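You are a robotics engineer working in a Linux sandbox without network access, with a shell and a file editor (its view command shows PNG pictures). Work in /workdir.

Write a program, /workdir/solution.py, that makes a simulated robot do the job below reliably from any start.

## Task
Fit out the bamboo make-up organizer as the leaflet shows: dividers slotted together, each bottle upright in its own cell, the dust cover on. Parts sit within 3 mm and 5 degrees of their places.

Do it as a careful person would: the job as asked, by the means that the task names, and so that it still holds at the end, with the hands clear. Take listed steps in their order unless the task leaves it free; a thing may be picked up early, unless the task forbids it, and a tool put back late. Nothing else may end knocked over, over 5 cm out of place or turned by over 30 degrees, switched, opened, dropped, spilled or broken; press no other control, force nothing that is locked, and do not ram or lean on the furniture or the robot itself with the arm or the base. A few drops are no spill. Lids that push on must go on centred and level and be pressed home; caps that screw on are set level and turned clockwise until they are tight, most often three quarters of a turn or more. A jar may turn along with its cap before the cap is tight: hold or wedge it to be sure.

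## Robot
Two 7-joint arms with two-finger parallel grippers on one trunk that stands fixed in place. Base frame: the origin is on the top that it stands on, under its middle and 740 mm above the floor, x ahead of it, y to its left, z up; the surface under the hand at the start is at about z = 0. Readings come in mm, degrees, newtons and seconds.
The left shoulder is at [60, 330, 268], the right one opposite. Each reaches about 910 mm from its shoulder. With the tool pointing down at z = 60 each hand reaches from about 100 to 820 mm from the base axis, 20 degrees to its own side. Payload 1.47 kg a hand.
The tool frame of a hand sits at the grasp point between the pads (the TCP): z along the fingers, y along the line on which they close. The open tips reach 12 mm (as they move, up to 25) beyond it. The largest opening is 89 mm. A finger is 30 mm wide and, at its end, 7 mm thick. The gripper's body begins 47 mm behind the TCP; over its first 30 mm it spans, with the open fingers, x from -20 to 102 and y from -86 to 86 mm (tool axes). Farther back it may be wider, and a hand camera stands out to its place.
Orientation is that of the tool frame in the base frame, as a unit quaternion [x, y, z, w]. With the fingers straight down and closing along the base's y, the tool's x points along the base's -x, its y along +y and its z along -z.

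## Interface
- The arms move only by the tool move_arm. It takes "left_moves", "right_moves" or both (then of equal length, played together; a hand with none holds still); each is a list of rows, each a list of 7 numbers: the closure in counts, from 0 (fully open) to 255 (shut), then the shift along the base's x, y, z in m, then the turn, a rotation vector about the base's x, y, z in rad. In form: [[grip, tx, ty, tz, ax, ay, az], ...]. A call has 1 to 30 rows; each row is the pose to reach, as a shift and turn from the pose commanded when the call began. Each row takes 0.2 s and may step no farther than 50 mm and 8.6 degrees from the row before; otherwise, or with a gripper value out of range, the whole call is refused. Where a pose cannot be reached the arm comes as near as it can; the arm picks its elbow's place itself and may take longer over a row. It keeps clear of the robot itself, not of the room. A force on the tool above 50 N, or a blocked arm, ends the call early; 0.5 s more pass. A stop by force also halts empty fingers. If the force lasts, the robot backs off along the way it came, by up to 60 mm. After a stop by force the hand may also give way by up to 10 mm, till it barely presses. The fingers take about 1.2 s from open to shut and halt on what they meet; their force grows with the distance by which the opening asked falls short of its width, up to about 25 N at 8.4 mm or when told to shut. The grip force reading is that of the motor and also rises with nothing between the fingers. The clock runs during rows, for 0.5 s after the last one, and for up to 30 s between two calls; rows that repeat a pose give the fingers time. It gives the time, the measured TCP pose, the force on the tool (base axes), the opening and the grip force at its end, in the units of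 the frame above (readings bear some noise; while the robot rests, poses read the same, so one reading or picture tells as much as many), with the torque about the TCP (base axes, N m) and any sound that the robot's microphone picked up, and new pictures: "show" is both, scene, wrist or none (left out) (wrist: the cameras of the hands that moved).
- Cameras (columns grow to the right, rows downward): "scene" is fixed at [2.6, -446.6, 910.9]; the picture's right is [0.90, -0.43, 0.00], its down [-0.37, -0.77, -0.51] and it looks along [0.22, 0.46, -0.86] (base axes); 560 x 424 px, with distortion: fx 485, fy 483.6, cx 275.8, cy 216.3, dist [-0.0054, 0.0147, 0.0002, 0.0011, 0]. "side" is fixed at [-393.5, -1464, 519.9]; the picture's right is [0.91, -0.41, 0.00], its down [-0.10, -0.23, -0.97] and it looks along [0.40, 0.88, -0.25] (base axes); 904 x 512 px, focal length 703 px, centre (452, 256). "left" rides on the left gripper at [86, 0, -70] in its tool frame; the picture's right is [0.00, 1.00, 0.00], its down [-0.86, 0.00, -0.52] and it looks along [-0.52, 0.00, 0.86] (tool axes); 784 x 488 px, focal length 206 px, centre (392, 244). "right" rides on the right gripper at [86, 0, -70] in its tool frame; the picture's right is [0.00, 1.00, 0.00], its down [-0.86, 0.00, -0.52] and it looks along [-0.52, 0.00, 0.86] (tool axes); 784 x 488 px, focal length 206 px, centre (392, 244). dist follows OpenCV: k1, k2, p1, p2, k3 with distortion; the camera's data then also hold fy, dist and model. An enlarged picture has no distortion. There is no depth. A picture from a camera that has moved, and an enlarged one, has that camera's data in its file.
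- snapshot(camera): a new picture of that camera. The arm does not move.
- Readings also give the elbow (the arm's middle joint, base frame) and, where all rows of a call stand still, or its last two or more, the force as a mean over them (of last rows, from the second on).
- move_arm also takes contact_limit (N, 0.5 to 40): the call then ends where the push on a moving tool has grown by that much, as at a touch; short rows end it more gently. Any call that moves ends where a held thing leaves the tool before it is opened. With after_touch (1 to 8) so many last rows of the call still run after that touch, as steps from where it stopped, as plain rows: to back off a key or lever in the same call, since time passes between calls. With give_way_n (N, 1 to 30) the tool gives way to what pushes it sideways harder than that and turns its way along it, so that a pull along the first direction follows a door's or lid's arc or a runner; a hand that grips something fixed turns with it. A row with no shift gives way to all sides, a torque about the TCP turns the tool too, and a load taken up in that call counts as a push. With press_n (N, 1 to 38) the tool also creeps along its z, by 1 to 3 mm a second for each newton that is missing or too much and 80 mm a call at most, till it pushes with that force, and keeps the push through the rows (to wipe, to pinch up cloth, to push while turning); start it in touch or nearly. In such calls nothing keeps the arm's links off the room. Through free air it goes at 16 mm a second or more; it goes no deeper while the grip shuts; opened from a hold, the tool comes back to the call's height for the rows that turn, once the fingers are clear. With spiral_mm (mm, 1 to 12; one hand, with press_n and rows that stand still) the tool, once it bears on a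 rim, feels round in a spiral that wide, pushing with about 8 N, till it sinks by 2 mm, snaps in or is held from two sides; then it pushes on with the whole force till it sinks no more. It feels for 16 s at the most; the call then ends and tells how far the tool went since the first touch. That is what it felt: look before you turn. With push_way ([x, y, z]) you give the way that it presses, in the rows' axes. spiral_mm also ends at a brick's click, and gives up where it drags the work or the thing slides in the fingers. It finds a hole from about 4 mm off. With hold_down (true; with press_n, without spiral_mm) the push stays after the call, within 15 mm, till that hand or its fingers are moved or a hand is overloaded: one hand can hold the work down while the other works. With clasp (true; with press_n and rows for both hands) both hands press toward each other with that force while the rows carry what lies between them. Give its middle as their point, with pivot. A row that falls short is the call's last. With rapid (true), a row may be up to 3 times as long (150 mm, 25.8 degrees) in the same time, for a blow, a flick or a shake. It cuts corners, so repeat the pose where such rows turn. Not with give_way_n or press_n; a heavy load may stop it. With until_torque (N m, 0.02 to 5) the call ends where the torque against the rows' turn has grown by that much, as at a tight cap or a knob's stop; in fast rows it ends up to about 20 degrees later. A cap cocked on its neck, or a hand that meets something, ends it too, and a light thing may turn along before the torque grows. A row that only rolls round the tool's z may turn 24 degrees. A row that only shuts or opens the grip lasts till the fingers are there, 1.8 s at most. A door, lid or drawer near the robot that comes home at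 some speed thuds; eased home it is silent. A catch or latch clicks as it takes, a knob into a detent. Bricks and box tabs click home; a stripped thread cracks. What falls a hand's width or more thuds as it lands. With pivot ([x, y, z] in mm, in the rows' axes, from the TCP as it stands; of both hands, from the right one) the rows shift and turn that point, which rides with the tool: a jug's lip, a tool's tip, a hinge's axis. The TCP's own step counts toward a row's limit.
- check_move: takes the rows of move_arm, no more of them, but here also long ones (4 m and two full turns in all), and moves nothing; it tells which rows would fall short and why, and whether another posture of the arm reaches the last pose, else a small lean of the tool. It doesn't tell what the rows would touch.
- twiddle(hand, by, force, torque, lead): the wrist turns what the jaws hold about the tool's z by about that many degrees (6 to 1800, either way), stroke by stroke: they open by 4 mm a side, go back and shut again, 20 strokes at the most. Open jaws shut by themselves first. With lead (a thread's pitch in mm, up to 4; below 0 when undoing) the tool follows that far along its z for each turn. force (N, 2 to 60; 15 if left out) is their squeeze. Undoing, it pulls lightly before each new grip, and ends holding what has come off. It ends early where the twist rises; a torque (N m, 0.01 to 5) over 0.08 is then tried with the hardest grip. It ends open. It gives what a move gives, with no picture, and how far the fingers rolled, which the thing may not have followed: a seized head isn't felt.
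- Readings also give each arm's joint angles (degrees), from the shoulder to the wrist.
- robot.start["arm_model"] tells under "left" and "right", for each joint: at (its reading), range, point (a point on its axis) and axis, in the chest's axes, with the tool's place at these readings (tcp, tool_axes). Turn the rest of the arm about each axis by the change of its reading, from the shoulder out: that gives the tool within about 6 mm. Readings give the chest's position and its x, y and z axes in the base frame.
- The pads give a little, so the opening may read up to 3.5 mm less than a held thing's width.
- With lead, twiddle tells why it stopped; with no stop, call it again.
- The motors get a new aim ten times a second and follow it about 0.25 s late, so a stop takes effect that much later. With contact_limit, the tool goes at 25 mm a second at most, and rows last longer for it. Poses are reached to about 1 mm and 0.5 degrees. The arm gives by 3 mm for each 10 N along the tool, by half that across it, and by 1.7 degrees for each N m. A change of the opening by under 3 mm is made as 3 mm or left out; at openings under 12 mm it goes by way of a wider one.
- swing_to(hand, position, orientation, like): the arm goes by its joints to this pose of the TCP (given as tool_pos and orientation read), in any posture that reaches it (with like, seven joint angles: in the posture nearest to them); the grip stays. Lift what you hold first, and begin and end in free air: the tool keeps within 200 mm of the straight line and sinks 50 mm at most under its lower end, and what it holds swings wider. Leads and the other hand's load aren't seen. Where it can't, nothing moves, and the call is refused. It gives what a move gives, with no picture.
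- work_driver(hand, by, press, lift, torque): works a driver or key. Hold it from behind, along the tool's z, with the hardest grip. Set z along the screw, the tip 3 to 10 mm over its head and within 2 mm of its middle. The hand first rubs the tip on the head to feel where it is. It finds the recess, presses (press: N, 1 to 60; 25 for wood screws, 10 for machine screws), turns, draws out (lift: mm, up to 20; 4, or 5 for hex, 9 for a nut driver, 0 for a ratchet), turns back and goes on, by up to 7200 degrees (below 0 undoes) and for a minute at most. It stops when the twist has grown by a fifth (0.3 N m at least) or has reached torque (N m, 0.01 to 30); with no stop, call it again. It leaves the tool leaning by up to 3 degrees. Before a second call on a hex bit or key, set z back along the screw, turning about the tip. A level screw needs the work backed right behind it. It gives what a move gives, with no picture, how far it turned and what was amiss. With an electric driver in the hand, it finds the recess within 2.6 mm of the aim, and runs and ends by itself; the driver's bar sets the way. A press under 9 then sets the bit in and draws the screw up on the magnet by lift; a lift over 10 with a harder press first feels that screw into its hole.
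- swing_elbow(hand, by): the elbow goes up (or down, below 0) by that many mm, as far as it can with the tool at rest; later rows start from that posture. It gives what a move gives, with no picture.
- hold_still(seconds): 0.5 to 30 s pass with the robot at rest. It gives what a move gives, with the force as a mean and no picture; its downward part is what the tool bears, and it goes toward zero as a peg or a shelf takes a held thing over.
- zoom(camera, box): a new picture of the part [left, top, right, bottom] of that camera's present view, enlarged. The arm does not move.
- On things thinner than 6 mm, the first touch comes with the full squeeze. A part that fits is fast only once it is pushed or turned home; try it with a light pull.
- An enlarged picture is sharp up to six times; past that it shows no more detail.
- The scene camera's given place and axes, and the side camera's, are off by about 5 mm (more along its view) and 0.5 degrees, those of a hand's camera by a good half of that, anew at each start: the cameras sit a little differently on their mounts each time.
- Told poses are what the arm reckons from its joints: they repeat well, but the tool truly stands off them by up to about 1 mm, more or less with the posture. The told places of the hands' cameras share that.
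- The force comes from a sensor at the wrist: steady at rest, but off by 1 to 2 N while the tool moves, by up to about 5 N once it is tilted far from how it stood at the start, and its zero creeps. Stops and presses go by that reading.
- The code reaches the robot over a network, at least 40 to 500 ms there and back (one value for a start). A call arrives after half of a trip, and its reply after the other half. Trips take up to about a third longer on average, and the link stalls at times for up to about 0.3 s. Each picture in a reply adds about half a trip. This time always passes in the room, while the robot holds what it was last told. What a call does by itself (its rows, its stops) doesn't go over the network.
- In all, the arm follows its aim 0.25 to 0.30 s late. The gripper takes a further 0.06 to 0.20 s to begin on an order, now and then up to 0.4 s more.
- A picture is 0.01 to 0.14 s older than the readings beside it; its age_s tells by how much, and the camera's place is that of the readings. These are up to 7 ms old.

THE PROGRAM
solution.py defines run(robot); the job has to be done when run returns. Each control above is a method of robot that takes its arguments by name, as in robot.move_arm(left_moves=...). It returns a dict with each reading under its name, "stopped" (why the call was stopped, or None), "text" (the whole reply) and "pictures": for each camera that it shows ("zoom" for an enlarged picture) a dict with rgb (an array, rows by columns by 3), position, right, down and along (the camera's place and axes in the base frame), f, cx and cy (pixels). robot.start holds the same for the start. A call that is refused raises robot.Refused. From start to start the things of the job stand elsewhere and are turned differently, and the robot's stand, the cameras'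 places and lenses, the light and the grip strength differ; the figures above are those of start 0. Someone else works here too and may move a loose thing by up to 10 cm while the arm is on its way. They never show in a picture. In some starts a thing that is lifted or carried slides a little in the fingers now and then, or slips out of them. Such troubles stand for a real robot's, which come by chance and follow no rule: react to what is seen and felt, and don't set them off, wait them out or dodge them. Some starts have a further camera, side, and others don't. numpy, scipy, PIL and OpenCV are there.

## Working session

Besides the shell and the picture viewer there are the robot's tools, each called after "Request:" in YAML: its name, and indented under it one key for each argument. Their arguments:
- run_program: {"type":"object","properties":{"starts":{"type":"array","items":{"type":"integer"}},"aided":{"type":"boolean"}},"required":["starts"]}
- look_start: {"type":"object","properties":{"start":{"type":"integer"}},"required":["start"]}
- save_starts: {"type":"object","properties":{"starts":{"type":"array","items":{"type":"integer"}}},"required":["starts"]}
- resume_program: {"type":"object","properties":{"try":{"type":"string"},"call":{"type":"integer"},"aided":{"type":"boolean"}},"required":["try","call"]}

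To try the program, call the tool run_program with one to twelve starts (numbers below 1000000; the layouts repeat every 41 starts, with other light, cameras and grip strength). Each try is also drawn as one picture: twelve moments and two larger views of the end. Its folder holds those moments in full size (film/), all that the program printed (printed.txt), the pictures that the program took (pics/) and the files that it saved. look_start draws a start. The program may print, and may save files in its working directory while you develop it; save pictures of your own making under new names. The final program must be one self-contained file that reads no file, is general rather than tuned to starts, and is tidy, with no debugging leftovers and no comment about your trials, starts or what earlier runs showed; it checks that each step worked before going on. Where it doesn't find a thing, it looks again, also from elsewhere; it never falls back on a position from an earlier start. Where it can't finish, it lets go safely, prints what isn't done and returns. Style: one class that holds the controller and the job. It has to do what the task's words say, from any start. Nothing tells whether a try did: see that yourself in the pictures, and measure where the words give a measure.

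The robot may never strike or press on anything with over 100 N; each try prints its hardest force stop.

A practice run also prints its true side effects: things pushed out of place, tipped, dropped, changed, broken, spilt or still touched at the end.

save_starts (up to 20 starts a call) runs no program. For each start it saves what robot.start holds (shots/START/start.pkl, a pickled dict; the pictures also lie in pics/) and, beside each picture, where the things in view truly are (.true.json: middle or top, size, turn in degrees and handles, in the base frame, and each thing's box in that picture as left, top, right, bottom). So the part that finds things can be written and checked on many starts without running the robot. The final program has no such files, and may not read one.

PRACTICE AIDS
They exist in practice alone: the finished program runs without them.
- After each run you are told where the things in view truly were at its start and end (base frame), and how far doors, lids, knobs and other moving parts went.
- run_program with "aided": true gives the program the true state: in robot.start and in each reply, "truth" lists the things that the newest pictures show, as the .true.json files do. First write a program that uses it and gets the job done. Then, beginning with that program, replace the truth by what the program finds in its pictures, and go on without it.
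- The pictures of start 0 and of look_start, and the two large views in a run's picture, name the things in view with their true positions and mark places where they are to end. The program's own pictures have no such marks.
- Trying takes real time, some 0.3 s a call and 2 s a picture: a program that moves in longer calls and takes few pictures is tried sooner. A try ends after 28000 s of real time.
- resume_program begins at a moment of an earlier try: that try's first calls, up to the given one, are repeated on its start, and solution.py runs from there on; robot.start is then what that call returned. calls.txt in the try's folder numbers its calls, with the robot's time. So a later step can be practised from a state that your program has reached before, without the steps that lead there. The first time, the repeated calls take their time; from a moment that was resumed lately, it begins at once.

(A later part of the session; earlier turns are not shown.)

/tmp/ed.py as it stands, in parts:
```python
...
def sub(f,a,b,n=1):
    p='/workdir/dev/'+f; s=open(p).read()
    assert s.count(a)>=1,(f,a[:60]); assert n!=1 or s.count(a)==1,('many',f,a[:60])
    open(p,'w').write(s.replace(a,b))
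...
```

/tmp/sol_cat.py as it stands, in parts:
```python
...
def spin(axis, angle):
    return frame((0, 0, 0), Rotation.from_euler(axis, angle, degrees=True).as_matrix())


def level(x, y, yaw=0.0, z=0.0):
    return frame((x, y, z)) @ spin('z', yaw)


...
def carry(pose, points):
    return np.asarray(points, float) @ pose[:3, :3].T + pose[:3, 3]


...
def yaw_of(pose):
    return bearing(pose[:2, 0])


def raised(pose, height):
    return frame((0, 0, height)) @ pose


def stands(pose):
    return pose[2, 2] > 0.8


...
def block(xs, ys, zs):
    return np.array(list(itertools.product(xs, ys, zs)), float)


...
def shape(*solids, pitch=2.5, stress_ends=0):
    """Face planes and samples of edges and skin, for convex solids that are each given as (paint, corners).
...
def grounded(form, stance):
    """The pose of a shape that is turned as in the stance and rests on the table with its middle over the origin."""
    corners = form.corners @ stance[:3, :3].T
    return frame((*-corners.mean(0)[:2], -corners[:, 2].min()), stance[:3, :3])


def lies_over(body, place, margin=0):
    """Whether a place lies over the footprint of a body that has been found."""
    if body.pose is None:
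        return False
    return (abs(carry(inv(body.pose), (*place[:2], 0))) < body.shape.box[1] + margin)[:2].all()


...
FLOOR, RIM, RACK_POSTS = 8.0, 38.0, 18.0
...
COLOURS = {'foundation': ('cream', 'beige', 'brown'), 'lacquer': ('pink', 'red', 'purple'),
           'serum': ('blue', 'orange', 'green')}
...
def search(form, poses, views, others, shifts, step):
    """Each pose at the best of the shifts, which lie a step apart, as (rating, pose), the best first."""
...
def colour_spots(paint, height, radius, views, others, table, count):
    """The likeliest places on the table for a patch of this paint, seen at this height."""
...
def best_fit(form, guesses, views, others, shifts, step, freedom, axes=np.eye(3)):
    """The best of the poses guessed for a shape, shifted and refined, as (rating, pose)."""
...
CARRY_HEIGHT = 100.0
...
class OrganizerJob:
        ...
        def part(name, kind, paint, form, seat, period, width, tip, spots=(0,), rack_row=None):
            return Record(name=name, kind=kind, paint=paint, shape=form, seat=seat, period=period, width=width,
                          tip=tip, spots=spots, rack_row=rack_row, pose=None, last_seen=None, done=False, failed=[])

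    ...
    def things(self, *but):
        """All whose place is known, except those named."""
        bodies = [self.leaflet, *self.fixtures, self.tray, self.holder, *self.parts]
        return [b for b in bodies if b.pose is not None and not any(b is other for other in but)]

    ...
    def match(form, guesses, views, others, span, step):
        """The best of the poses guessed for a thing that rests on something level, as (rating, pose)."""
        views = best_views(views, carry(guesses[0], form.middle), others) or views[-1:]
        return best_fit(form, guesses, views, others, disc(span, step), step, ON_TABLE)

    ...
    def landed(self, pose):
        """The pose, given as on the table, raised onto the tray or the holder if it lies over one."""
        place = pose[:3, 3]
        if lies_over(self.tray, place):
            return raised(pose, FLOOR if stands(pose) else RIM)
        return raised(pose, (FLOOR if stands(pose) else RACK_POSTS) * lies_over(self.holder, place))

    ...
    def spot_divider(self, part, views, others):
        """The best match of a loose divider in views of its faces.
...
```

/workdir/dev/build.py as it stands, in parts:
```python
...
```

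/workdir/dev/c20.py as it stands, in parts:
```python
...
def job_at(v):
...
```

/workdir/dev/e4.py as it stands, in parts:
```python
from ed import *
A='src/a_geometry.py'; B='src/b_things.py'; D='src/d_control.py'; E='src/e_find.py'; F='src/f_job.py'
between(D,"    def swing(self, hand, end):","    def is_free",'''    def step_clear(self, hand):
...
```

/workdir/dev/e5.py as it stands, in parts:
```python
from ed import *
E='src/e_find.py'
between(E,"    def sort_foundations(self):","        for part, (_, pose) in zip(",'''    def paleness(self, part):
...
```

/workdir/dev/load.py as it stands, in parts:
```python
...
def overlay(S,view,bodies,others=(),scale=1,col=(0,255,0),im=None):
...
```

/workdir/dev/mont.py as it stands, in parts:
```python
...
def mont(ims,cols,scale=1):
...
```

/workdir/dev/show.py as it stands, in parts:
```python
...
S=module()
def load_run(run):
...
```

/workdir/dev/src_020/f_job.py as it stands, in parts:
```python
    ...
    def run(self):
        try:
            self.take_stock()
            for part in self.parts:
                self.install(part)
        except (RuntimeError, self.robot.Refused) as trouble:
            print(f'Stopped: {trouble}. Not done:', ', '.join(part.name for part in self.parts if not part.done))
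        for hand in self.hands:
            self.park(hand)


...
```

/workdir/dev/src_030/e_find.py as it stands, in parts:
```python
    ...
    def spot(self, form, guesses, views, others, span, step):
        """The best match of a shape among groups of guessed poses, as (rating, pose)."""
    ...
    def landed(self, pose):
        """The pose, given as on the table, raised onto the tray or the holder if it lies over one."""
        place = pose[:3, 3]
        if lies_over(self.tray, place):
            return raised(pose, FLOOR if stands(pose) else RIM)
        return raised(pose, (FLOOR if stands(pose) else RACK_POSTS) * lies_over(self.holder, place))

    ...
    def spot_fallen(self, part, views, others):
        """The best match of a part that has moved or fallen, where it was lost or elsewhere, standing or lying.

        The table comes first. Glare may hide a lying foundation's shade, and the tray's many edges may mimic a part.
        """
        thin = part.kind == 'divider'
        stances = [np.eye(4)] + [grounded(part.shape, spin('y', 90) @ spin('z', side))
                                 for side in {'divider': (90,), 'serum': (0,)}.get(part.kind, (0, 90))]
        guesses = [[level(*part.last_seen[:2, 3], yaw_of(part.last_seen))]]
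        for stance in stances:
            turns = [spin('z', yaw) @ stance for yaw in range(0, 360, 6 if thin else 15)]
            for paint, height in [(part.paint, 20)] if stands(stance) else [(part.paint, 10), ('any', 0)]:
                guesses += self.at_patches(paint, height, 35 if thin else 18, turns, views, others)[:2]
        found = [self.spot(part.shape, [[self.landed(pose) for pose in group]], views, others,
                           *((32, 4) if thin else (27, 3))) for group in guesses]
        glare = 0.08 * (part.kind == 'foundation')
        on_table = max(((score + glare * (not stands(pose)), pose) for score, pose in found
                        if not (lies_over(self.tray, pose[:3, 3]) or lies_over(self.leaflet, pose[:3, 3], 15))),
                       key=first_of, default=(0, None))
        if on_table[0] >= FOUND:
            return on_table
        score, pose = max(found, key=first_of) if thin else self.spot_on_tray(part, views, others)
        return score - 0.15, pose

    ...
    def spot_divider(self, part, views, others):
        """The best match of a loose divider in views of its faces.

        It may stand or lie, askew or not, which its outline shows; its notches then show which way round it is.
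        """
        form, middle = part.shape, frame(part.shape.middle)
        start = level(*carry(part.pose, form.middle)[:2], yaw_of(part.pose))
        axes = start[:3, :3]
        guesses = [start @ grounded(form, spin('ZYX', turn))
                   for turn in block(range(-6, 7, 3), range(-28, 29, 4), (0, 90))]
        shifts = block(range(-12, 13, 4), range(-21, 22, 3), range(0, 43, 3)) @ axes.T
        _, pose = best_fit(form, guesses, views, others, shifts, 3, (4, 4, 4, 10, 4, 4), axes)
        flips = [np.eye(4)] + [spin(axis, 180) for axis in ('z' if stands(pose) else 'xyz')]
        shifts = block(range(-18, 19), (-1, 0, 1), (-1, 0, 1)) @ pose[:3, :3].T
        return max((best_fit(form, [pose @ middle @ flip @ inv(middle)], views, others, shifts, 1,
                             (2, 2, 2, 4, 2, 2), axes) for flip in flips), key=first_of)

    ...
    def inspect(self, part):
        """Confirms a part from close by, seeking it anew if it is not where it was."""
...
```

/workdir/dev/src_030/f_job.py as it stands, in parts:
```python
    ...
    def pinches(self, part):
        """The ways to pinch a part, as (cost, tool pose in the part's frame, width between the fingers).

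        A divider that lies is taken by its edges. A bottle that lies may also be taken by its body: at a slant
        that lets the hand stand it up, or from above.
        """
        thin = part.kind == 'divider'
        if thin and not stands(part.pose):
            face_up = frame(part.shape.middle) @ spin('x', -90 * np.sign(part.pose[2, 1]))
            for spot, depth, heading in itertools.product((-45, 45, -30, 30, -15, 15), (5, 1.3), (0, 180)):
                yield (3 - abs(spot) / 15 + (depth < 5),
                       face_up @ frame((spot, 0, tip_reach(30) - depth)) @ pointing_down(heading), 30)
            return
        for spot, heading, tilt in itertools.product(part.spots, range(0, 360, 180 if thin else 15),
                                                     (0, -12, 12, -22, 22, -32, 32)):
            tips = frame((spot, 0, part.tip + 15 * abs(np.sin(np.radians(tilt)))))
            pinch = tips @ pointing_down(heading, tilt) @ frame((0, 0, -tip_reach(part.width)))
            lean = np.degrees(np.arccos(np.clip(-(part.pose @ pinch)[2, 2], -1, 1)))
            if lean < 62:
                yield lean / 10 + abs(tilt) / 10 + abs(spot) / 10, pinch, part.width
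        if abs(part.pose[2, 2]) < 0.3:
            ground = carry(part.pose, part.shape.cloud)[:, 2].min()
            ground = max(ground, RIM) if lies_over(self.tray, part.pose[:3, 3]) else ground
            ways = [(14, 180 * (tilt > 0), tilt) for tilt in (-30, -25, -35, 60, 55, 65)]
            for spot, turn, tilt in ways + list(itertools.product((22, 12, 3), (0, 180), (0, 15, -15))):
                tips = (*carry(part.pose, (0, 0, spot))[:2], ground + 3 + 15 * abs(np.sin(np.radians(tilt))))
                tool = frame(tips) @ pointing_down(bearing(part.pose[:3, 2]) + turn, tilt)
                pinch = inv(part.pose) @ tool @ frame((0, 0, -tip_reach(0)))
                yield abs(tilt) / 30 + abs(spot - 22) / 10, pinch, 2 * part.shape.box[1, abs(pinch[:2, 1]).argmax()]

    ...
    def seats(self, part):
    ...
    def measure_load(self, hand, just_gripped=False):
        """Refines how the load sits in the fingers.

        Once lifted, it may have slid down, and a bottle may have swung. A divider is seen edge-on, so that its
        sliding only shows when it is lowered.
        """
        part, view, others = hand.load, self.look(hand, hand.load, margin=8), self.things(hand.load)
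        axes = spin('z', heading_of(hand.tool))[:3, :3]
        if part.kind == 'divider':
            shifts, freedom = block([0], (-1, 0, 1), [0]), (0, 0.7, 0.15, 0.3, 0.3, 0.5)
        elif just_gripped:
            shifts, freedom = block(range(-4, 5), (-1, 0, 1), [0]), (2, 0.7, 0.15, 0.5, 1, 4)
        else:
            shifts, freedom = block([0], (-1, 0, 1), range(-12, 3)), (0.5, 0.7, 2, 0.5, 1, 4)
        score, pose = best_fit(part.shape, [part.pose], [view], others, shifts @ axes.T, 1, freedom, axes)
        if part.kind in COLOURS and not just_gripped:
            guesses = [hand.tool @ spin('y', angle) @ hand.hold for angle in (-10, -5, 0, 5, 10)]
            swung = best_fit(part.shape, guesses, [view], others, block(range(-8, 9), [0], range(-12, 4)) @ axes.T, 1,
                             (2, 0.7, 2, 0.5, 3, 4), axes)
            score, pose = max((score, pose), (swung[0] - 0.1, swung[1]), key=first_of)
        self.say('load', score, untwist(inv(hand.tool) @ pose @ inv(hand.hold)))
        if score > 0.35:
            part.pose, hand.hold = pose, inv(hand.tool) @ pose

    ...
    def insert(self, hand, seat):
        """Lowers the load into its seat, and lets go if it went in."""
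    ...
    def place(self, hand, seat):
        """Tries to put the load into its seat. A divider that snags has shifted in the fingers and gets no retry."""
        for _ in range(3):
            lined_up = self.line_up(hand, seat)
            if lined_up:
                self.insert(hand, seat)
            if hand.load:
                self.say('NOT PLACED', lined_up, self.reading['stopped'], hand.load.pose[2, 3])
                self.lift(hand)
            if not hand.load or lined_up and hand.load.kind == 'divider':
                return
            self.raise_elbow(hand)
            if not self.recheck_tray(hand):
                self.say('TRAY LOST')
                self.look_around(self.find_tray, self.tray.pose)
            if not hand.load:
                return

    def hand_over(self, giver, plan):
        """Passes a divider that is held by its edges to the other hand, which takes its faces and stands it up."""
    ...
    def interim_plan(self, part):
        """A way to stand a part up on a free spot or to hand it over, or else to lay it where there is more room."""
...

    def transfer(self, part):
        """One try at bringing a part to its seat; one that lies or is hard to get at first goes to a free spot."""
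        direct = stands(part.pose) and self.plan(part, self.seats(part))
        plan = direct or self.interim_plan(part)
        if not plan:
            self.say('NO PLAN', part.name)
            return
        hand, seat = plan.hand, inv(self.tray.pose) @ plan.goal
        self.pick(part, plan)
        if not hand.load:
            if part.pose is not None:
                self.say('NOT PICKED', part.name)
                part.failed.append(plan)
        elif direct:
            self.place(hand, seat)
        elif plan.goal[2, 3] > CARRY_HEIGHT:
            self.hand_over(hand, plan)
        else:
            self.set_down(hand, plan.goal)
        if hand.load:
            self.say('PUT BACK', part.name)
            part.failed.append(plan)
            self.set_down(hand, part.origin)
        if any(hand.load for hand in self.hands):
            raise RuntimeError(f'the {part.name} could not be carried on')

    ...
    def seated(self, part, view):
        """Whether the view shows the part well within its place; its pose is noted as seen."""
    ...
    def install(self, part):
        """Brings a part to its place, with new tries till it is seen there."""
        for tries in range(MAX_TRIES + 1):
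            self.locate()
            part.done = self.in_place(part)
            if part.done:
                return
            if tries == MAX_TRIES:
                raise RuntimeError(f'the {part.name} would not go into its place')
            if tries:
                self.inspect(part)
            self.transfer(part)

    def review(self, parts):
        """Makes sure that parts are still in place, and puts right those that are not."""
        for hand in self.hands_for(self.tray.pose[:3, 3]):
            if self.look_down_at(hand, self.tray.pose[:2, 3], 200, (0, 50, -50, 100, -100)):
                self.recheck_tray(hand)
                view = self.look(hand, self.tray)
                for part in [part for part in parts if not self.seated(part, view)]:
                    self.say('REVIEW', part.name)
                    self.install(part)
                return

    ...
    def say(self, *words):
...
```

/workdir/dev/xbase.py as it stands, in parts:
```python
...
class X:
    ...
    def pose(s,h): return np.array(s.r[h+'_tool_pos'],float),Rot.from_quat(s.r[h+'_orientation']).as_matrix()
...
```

View /tmp/m.png

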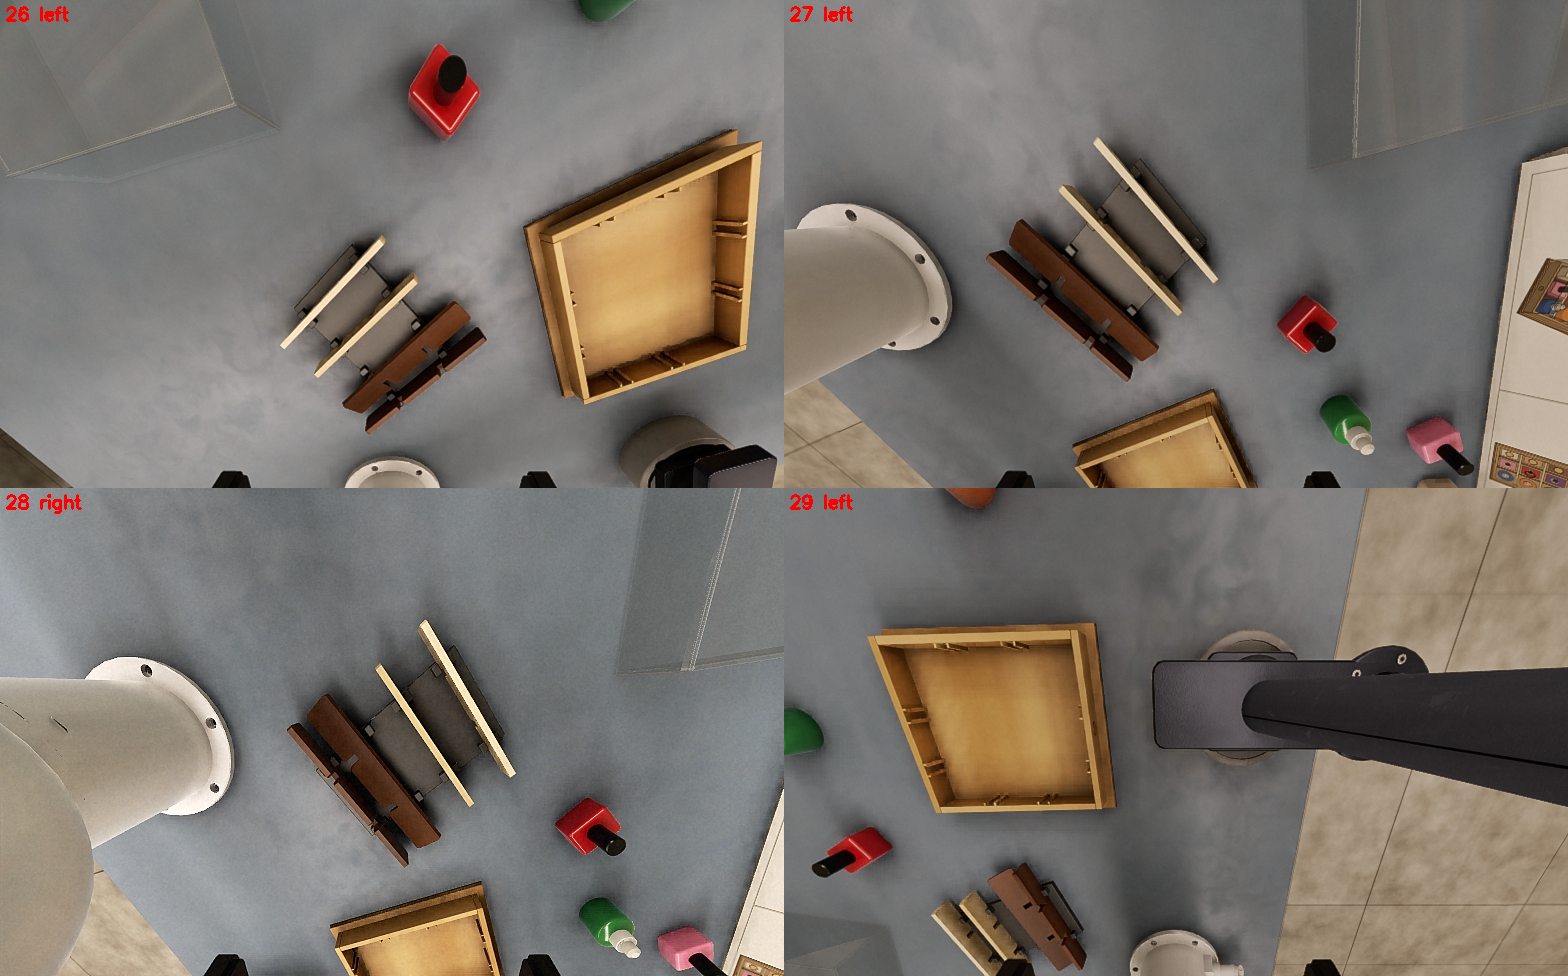

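```bash
cd /workdir/dev; python3 - <<'E'
from ed import *
sub('src/e_find.py','''        return raised(pose, (FLOOR if stands(pose) else RACK_POSTS) * lies_over(self.holder, place))''',
'''        return raised(pose, (FLOOR if abs(pose[2, 2]) > 0.3 else RACK_POSTS) * lies_over(self.holder, place))''')
sub('src/e_find.py','''        stances = [np.eye(4)] + [grounded(part.shape, spin('y', 90) @ spin('z', side))
                                 for side in {'divider': (90,), 'serum': (0,)}.get(part.kind, (0, 90))]
''','''        falls = {'divider': (('x', 90), ('x', 60)), 'serum': (('y', 90),)}.get(part.kind, (('y', 90), ('x', 90)))
        stances = [np.eye(4)] + [grounded(part.shape, spin(*fall)) for fall in falls]
''')
sub('src/e_find.py','range(-28, 29, 4), (0, 90))]','range(-28, 29, 4), (0, 60, 90, 120))]')
sub('src/f_job.py','(-45, 45, -30, 30, -15, 15), (5, 1.3), (0, 180)):\n                yield (3 - abs(spot) / 15 + (depth < 5),','(-57, 57, -45, 45, -30, 30, -15, 15), (5, 1.3), (0, 180)):\n                yield (abs(abs(spot) - 45) / 15 + (depth < 5),')
E
grep -n "itertools.product((-57" src/f_job.py | awk '{print length($0)}'
cat > /tmp/t.py <<'E'
import sys; sys.path.insert(0,'/workdir/dev')
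from c20 import *
V=load_run('030_start96')
for vs in ([26],[26,27],[27,28],[28,29]):
    J=job_at(V[vs[-1]]); p=J.parts[0]; p.last_seen=V[25].poses[p.name].copy(); p.pose=None
    t0=time.process_time(); score,pose=J.spot_fallen(p,[V[i] for i in vs],J.things(p))
    print(vs,round(score,2),S.carry(pose,p.shape.middle),S.yaw_of(pose),np.degrees(np.arccos(pose[2,2])),time.process_time()-t0)
E
python3 /tmp/t.py; time python3 c20.py divider | tail; cp c22.py /tmp/c22_old.py
```

```text
119
[26] 0.36 [303.97  -9.96  23.  ] 83.6464788316849 1.4787793334710982e-06 7.5019858280000005
[26, 27] 0.53 [308.28  -8.43  23.  ] 90.18166359937918 1.2074182697257333e-06 13.183429646999999
[27, 28] 0.33 [239.06 246.63  20.5 ] -66.66874796304725 90.00000000004476 14.264559316
[28, 29] 0.6 [233.63 243.8   20.5 ] -66.34920142565345 90.00000000010833 15.147900386000003
start0 45 short divider 1 0.72 [12. -2.  8.] dyaw 0 tilt 108 True  6.8s
start46 107 short divider 2 0.64 [ 0.  0. -0.] dyaw -180 tilt 0 True  6.0s
start52 24 long divider 1 0.57 [-7. -1. -6.] dyaw 0 tilt 28 True  7.3s
start60 71 short divider 1 0.53 [-0. -6. -5.] dyaw -2 tilt 10 True GOOD 7.0s
start60 93 short divider 2 0.69 [ 1. 16. -0.] dyaw 0 tilt 90 False  6.8s
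19 23
real	2m57.419s
user	2m56.384s
sys	0m0.746s
```

```bash
cd /workdir/dev; cat > c22.py <<'E'
"""offline divider studies"""
import sys,re,glob,time; sys.path.insert(0,'/workdir/dev')
from c20 import *
from multiprocessing import Pool
def one(d):
    run=d.split('/')[-1]; V=None; name=None; n=0; out=[]
    for l in open(d+'/log.txt'):
        m=re.search(r'(?:find|plan|recheck) ((?:long|short) divider \d|\w+ \w+)',l)
        if m: name=m[1]
        m=re.match(r'.*\|v(\d+)\] study',l)
        if m and 'divider' in name:
            n+=1
            if run=='028_start85' and n>1 or run=='030_start96' and n>6: continue
            V=V or load_run(run); i=int(m[1])
            J=job_at(V[i]); p=[p for p in J.parts if p.name==name][0]
            if p.pose is None: continue
            t0=time.process_time(); score,pose=J.spot_divider(p,V[i-1:i+1],J.things(p))
            c=S.carry(pose,p.shape.middle); ts=[t for t in V[i].truth if name.split()[0] in t['name'] and 'divider' in t['name']]
            t=min(ts,key=lambda t:norm(c-t['centre'])); z=S.carry(pose,p.shape.corners)[:,2]
            tilt=np.degrees(np.arccos(pose[2,2].clip(-1,1))); e=[*(t['centre']-c)@S.spin('z',S.yaw_of(pose))[:3,:3],tilt-t['tilt']]
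            out.append(np.abs(e))
            if norm(e[:3])>1.9 or abs(e[3])>3.5 or score<.68 or '96' in run: print(run[:3]+run[9:],i,name,'%.2f'%score,np.round(e,1),'tilt',t['tilt'],t['foot_top_z'],np.round([z.min(),z.max()]),'%.1fs'%(time.process_time()-t0),flush=True)
            V[i].cache.clear(); V[i-1].cache.clear()
    return out
if __name__=='__main__':
  errs=sum(Pool(2).map(one,sorted(glob.glob('/workdir/runs/02[58]_*')+glob.glob('/workdir/runs/03*')),1),[])
  print(len(errs),np.median(errs,0).round(2),np.percentile(errs,85,axis=0).round(2))
E
time python3 c22.py
```

```text
02552 23 long divider 1 0.77 [-1.   1.4 -1.2  0.3] tilt 0 [0.0, 30.0] [ 1. 31.] 31.0s
02560 54 short divider 1 0.90 [-0.4  0.2 -0.5 -3.6] tilt 90 [0.0, 5.0] [0. 7.] 35.1s
02879 44 short divider 1 0.45 [45.  -0.2  1.1  0. ] tilt 90 [38.0, 43.0] [35. 45.] 35.1s
Still running in the background as job /tmp/bash_jobs.1000/9d9c5e301f03 (pid 8554).
```

```bash
cd /workdir/dev; cat > /tmp/t.py <<'E'
import sys; sys.path.insert(0,'/workdir/dev')
from c20 import *
V=load_run('030_start96')
J=job_at(V[27]); p=J.parts[0]; O=J.things(p); ims=[]
for i in (26,27,28,29):
    v=V[i]; out=[]
    for roll in (60,90,120):
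        G=[J.landed(S.level(235,244,y)@S.grounded(p.shape,S.spin('x',roll))) for y in(-72,-66,108,114)]
        s,pose=J.match(p.shape,G,[v],O,8,4); out.append((roll,round(s,2),S.carry(pose,p.shape.middle).round()))
    print(i,out)
    ims.append(overlay(S,v,[Record(shape=p.shape,pose=pose)],O))
    print([x.round() for paint,h in (('walnut',20),('walnut',10),('any',0)) for x in S.colour_spots(paint,h,35,[v],O,J.table,2)])
cv2.imwrite('/tmp/m.png',mont([im[150:450,150:500] for im in ims],2,2))
E
python3 /tmp/t.py
```

```text
26 [(60, 0.39, array([235., 244.,  18.])), (90, 0.44, array([237., 245.,  20.])), (120, 0.54, array([235., 244.,  18.]))]
[array([241., 237.]), array([304.,  -1.]), array([234., 244.]), array([213., 300.]), array([255., 188.]), array([206., 300.])]
27 [(60, 0.34, array([235., 245.,  18.])), (90, 0.42, array([242., 247.,  20.])), (120, 0.53, array([235., 244.,  18.]))]
[array([241., 244.]), array([304.,   6.]), array([227., 265.]), array([248., 209.]), array([255., 188.]), array([206., 300.])]
28 [(60, 0.53, array([235., 245.,  18.])), (90, 0.54, array([239., 247.,  21.])), (120, 0.65, array([235., 245.,  18.]))]
[array([227., 272.]), array([248., 216.]), array([227., 272.]), array([248., 216.]), array([255., 188.]), array([213., 300.])]
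29 [(60, 0.57, array([236., 245.,  18.])), (90, 0.71, array([236., 245.,  20.])), (120, 0.77, array([236., 245.,  18.]))]
[array([248., 216.]), array([227., 272.]), array([255., 223.]), array([234., 279.]), array([227., 314.]), array([276., 195.])]
```

View /tmp/m.png

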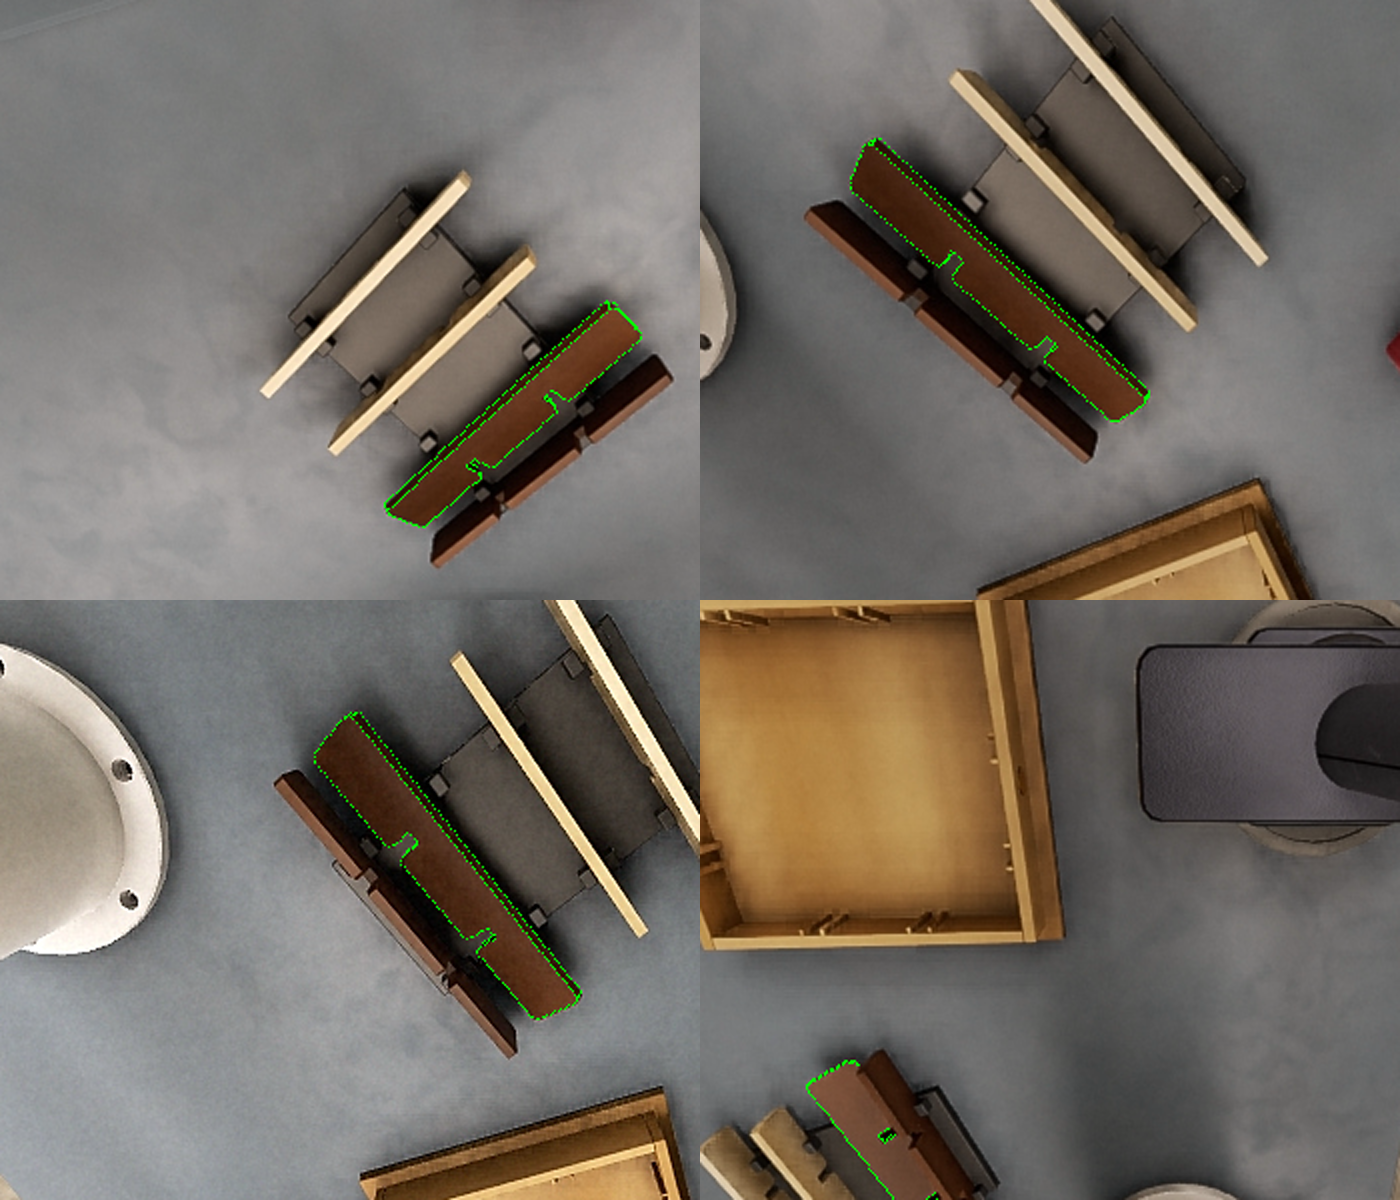

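```bash
cd /workdir/dev; cat /tmp/bash_jobs.1000/9d9c5e301f03/stdout; python3 - <<'E'
from ed import *
sub('src/e_find.py','''        falls = {'divider': (('x', 90), ('x', 60)), 'serum': (('y', 90),)}.get(part.kind, (('y', 90), ('x', 90)))
        stances = [np.eye(4)] + [grounded(part.shape, spin(*fall)) for fall in falls]
''','''        falls = {'divider': ((90, 0), (60, 0), (120, 0)), 'serum': ((90, 0),)}.get(part.kind, ((90, 0), (0, 90)))
        stances = [np.eye(4)] + [grounded(part.shape, spin('xy', fall)) for fall in falls]
''')
sub('src/e_find.py','if not (lies_over(self.tray, pose[:3, 3]) or lies_over(self.leaflet, pose[:3, 3], 15))),','if not any(lies_over(body, pose[:3, 3], 11) for body in (self.tray, self.leaflet))),')
sub('src/f_job.py','''        if part.kind == 'divider':
            shifts, freedom = block([0], (-1, 0, 1), [0]), (0, 0.7, 0.15, 0.3, 0.3, 0.5)''','''        yaws = range(-6, 7, 2) if part.kind == 'cover' else [0]
        if part.kind == 'divider':
            shifts, freedom = block([0], (-1, 0, 1), [0]), (0, 0.7, 0.15, 0.3, 0.3, 0.5)''')
sub('src/f_job.py','''        score, pose = best_fit(part.shape, [part.pose], [view], others, shifts @ axes.T, 1, freedom, axes)
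        if part.kind in COLOURS''','''        guesses = [part.pose @ spin('z', yaw) for yaw in yaws]
        score, pose = best_fit(part.shape, guesses, [view], others, shifts @ axes.T, 1, freedom, axes)
        if part.kind in COLOURS''')
sub('src/f_job.py','''Once lifted, it may have slid down, and a bottle may have swung. A divider is seen edge-on, so that its
        sliding only shows when it is lowered.''','''Once lifted, it may have slid down or turned, and a bottle may have swung. A divider is seen edge-on, so
        that its sliding only shows when it is lowered.''')
sub('src/f_job.py','''Tries to put the load into its seat. A divider that snags has shifted in the fingers and gets no retry.''','''Tries to put the load into its seat. A snag shifts a divider or the cover in the grip, which ends the try.''')
sub('src/f_job.py',"if not hand.load or lined_up and hand.load.kind == 'divider':","if not hand.load or lined_up and hand.load.kind not in COLOURS:")
sub('src/f_job.py','''    def transfer(self, part):
        """One try at bringing a part to its seat; one that lies or is hard to get at first goes to a free spot."""
        direct = stands(part.pose) and self.plan(part, self.seats(part))
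        plan = direct or self.interim_plan(part)
        if not plan:
            self.say('NO PLAN', part.name)
            return
''','''    def clear_around(self, part):
        """Moves the nearest of the parts that crowd this one to a free spot."""
        near = KDTree(carry(part.pose, part.shape.cloud)[:, :2])
        gaps = [(near.query(carry(other.pose, other.shape.cloud)[:, :2])[0].min(), other)
                for other in self.parts if other is not part and not other.done and other.pose is not None]
        for gap, other in sorted(gaps, key=first_of):
            plan = gap < 70 and self.interim_plan(other)
            if plan:
                self.say('CLEAR', other.name)
                self.carry_out(other, plan)
                return

    def transfer(self, part):
        """One try at bringing a part to its seat; one that lies or is hard to get at first goes to a free spot."""
        plan = stands(part.pose) and self.plan(part, self.seats(part)) or self.interim_plan(part)
        if plan:
            self.carry_out(part, plan)
        else:
            self.say('NO PLAN', part.name)
            self.clear_around(part)

    def carry_out(self, part, plan):
        """Picks a part and takes it to the plan's goal, or else back to where it was."""
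''')
sub('src/f_job.py','''        elif direct:
            self.place(hand, seat)
        elif plan.goal[2, 3] > CARRY_HEIGHT:
            self.hand_over(hand, plan)
        else:
''','''        elif plan.goal[2, 3] > CARRY_HEIGHT:
            self.hand_over(hand, plan)
        elif lies_over(self.tray, plan.goal[:3, 3]):
            self.place(hand, seat)
        else:
''')
sub('src/f_job.py','''            if tries:
                self.inspect(part)
            self.transfer(part)''','''            if tries and part.kind == 'cover' and not lies_over(self.tray, part.pose[:3, 3], 60):
                self.review()
            if tries:
                self.inspect(part)
            self.transfer(part)''')
sub('src/f_job.py','''    def review(self, parts):
        """Makes sure that parts are still in place, and puts right those that are not."""
''','''    def review(self):
        """Makes sure that the bottles are still in place, and puts right those that are not."""
''')
sub('src/f_job.py','for part in [part for part in parts if not self.seated(part, view)]:',"for part in [part for part in self.parts if part.kind in COLOURS and not self.seated(part, view)]:")
E
grep -n "review\|fittings\|cover = " src/f_job.py
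```

```text
02552 23 long divider 1 0.77 [-1.   1.4 -1.2  0.3] tilt 0 [0.0, 30.0] [ 1. 31.] 31.0s
02560 54 short divider 1 0.90 [-0.4  0.2 -0.5 -3.6] tilt 90 [0.0, 5.0] [0. 7.] 35.1s
02879 44 short divider 1 0.45 [45.  -0.2  1.1  0. ] tilt 90 [38.0, 43.0] [35. 45.] 35.1s
02560 70 short divider 1 0.88 [ 0.4  0.2 -0.5 -5.7] tilt 90 [0.0, 5.0] [-1.  7.] 35.0s
397:                self.review()
402:    def review(self):
426:        *fittings, cover = self.parts
429:            for part in fittings:
431:            self.review([part for part in fittings if part.kind != 'divider'])
```

```bash
cd /workdir/dev; python3 - <<'E'
from ed import *
sub('src/f_job.py',"if tries and part.kind == 'cover' and not lies_over","if part.kind == 'cover' and not lies_over")
sub('src/f_job.py','''        *fittings, cover = self.parts
''','')
sub('src/f_job.py','''            for part in fittings:
                self.install(part)
            self.review([part for part in fittings if part.kind != 'divider'])
            self.install(cover)
''','''            for part in self.parts:
                self.install(part)
''')
E
cat > /tmp/t.py <<'E'
import sys; sys.path.insert(0,'/workdir/dev')
from c20 import *
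V=load_run('030_start96')
for vs in ([26],[26,27],[27,28],[28,29]):
    J=job_at(V[vs[-1]]); p=J.parts[0]; p.last_seen=V[25].poses[p.name].copy(); p.pose=None
    t0=time.process_time(); score,pose=J.spot_fallen(p,[V[i] for i in vs],J.things(p))
    print(vs,round(score,2),S.carry(pose,p.shape.middle),S.yaw_of(pose),np.degrees(np.arccos(pose[2,2])),time.process_time()-t0)
E
python3 /tmp/t.py; cat /tmp/bash_jobs.1000/9d9c5e301f03/stdout
```

```text
[26] 0.54 [235.08 244.24  17.67] -68.59208919841333 119.99999999993061 9.987298397
[26, 27] 0.53 [235.11 244.38  17.67] -68.53451116966363 119.99999999967098 20.687733602
[27, 28] 0.59 [235.22 244.6   17.67] -68.37590127067729 119.99999999983132 21.122178944000005
[28, 29] 0.71 [235.29 244.81  17.67] -68.19290342053348 119.99999999995605 21.269275802999992
02552 23 long divider 1 0.77 [-1.   1.4 -1.2  0.3] tilt 0 [0.0, 30.0] [ 1. 31.] 31.0s
02560 54 short divider 1 0.90 [-0.4  0.2 -0.5 -3.6] tilt 90 [0.0, 5.0] [0. 7.] 35.1s
02879 44 short divider 1 0.45 [45.  -0.2  1.1  0. ] tilt 90 [38.0, 43.0] [35. 45.] 35.1s
02560 70 short divider 1 0.88 [ 0.4  0.2 -0.5 -5.7] tilt 90 [0.0, 5.0] [-1.  7.] 35.0s
```

```bash
cat /tmp/bash_jobs.1000/9d9c5e301f03/stdout /tmp/bash_jobs.1000/9d9c5e301f03/stderr
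```

```text
02552 23 long divider 1 0.77 [-1.   1.4 -1.2  0.3] tilt 0 [0.0, 30.0] [ 1. 31.] 31.0s
02560 54 short divider 1 0.90 [-0.4  0.2 -0.5 -3.6] tilt 90 [0.0, 5.0] [0. 7.] 35.1s
02879 44 short divider 1 0.45 [45.  -0.2  1.1  0. ] tilt 90 [38.0, 43.0] [35. 45.] 35.1s
02560 70 short divider 1 0.88 [ 0.4  0.2 -0.5 -5.7] tilt 90 [0.0, 5.0] [-1.  7.] 35.0s
03096 31 long divider 1 0.57 [-0.7  0.2 -0.8 -0. ] tilt 120 [7.0, 29.0] [ 8. 30.] 32.2s
03096 37 long divider 1 0.56 [-0.6  0.3 -0.9  0. ] tilt 120 [7.0, 29.0] [ 8. 30.] 32.2s
03096 43 long divider 1 0.56 [-0.5  0.3 -0.9  0.1] tilt 120 [7.0, 29.0] [ 8. 30.] 33.2s
03096 49 long divider 1 0.56 [-0.7  0.3 -1.1  0.1] tilt 120 [7.0, 29.0] [ 8. 30.] 32.8s
03096 64 long divider 2 0.66 [ 0.6 -0.8 -0.4 -0. ] tilt 120 [8.0, 28.0] [ 8. 29.] 32.5s
03096 69 long divider 2 0.66 [ 0.6 -0.8 -0.5 -0.1] tilt 120 [8.0, 28.0] [ 8. 29.] 33.9s
49 [0.33 0.32 0.61 0.18] [0.67 0.75 1.07 0.62]

real	16m7.499s
user	25m54.061s
sys	1m50.221s
```

```bash
cd /workdir; python3 dev/build.py; awk 'length>120' dev/src/*.py
```

```text
1897 lines
```

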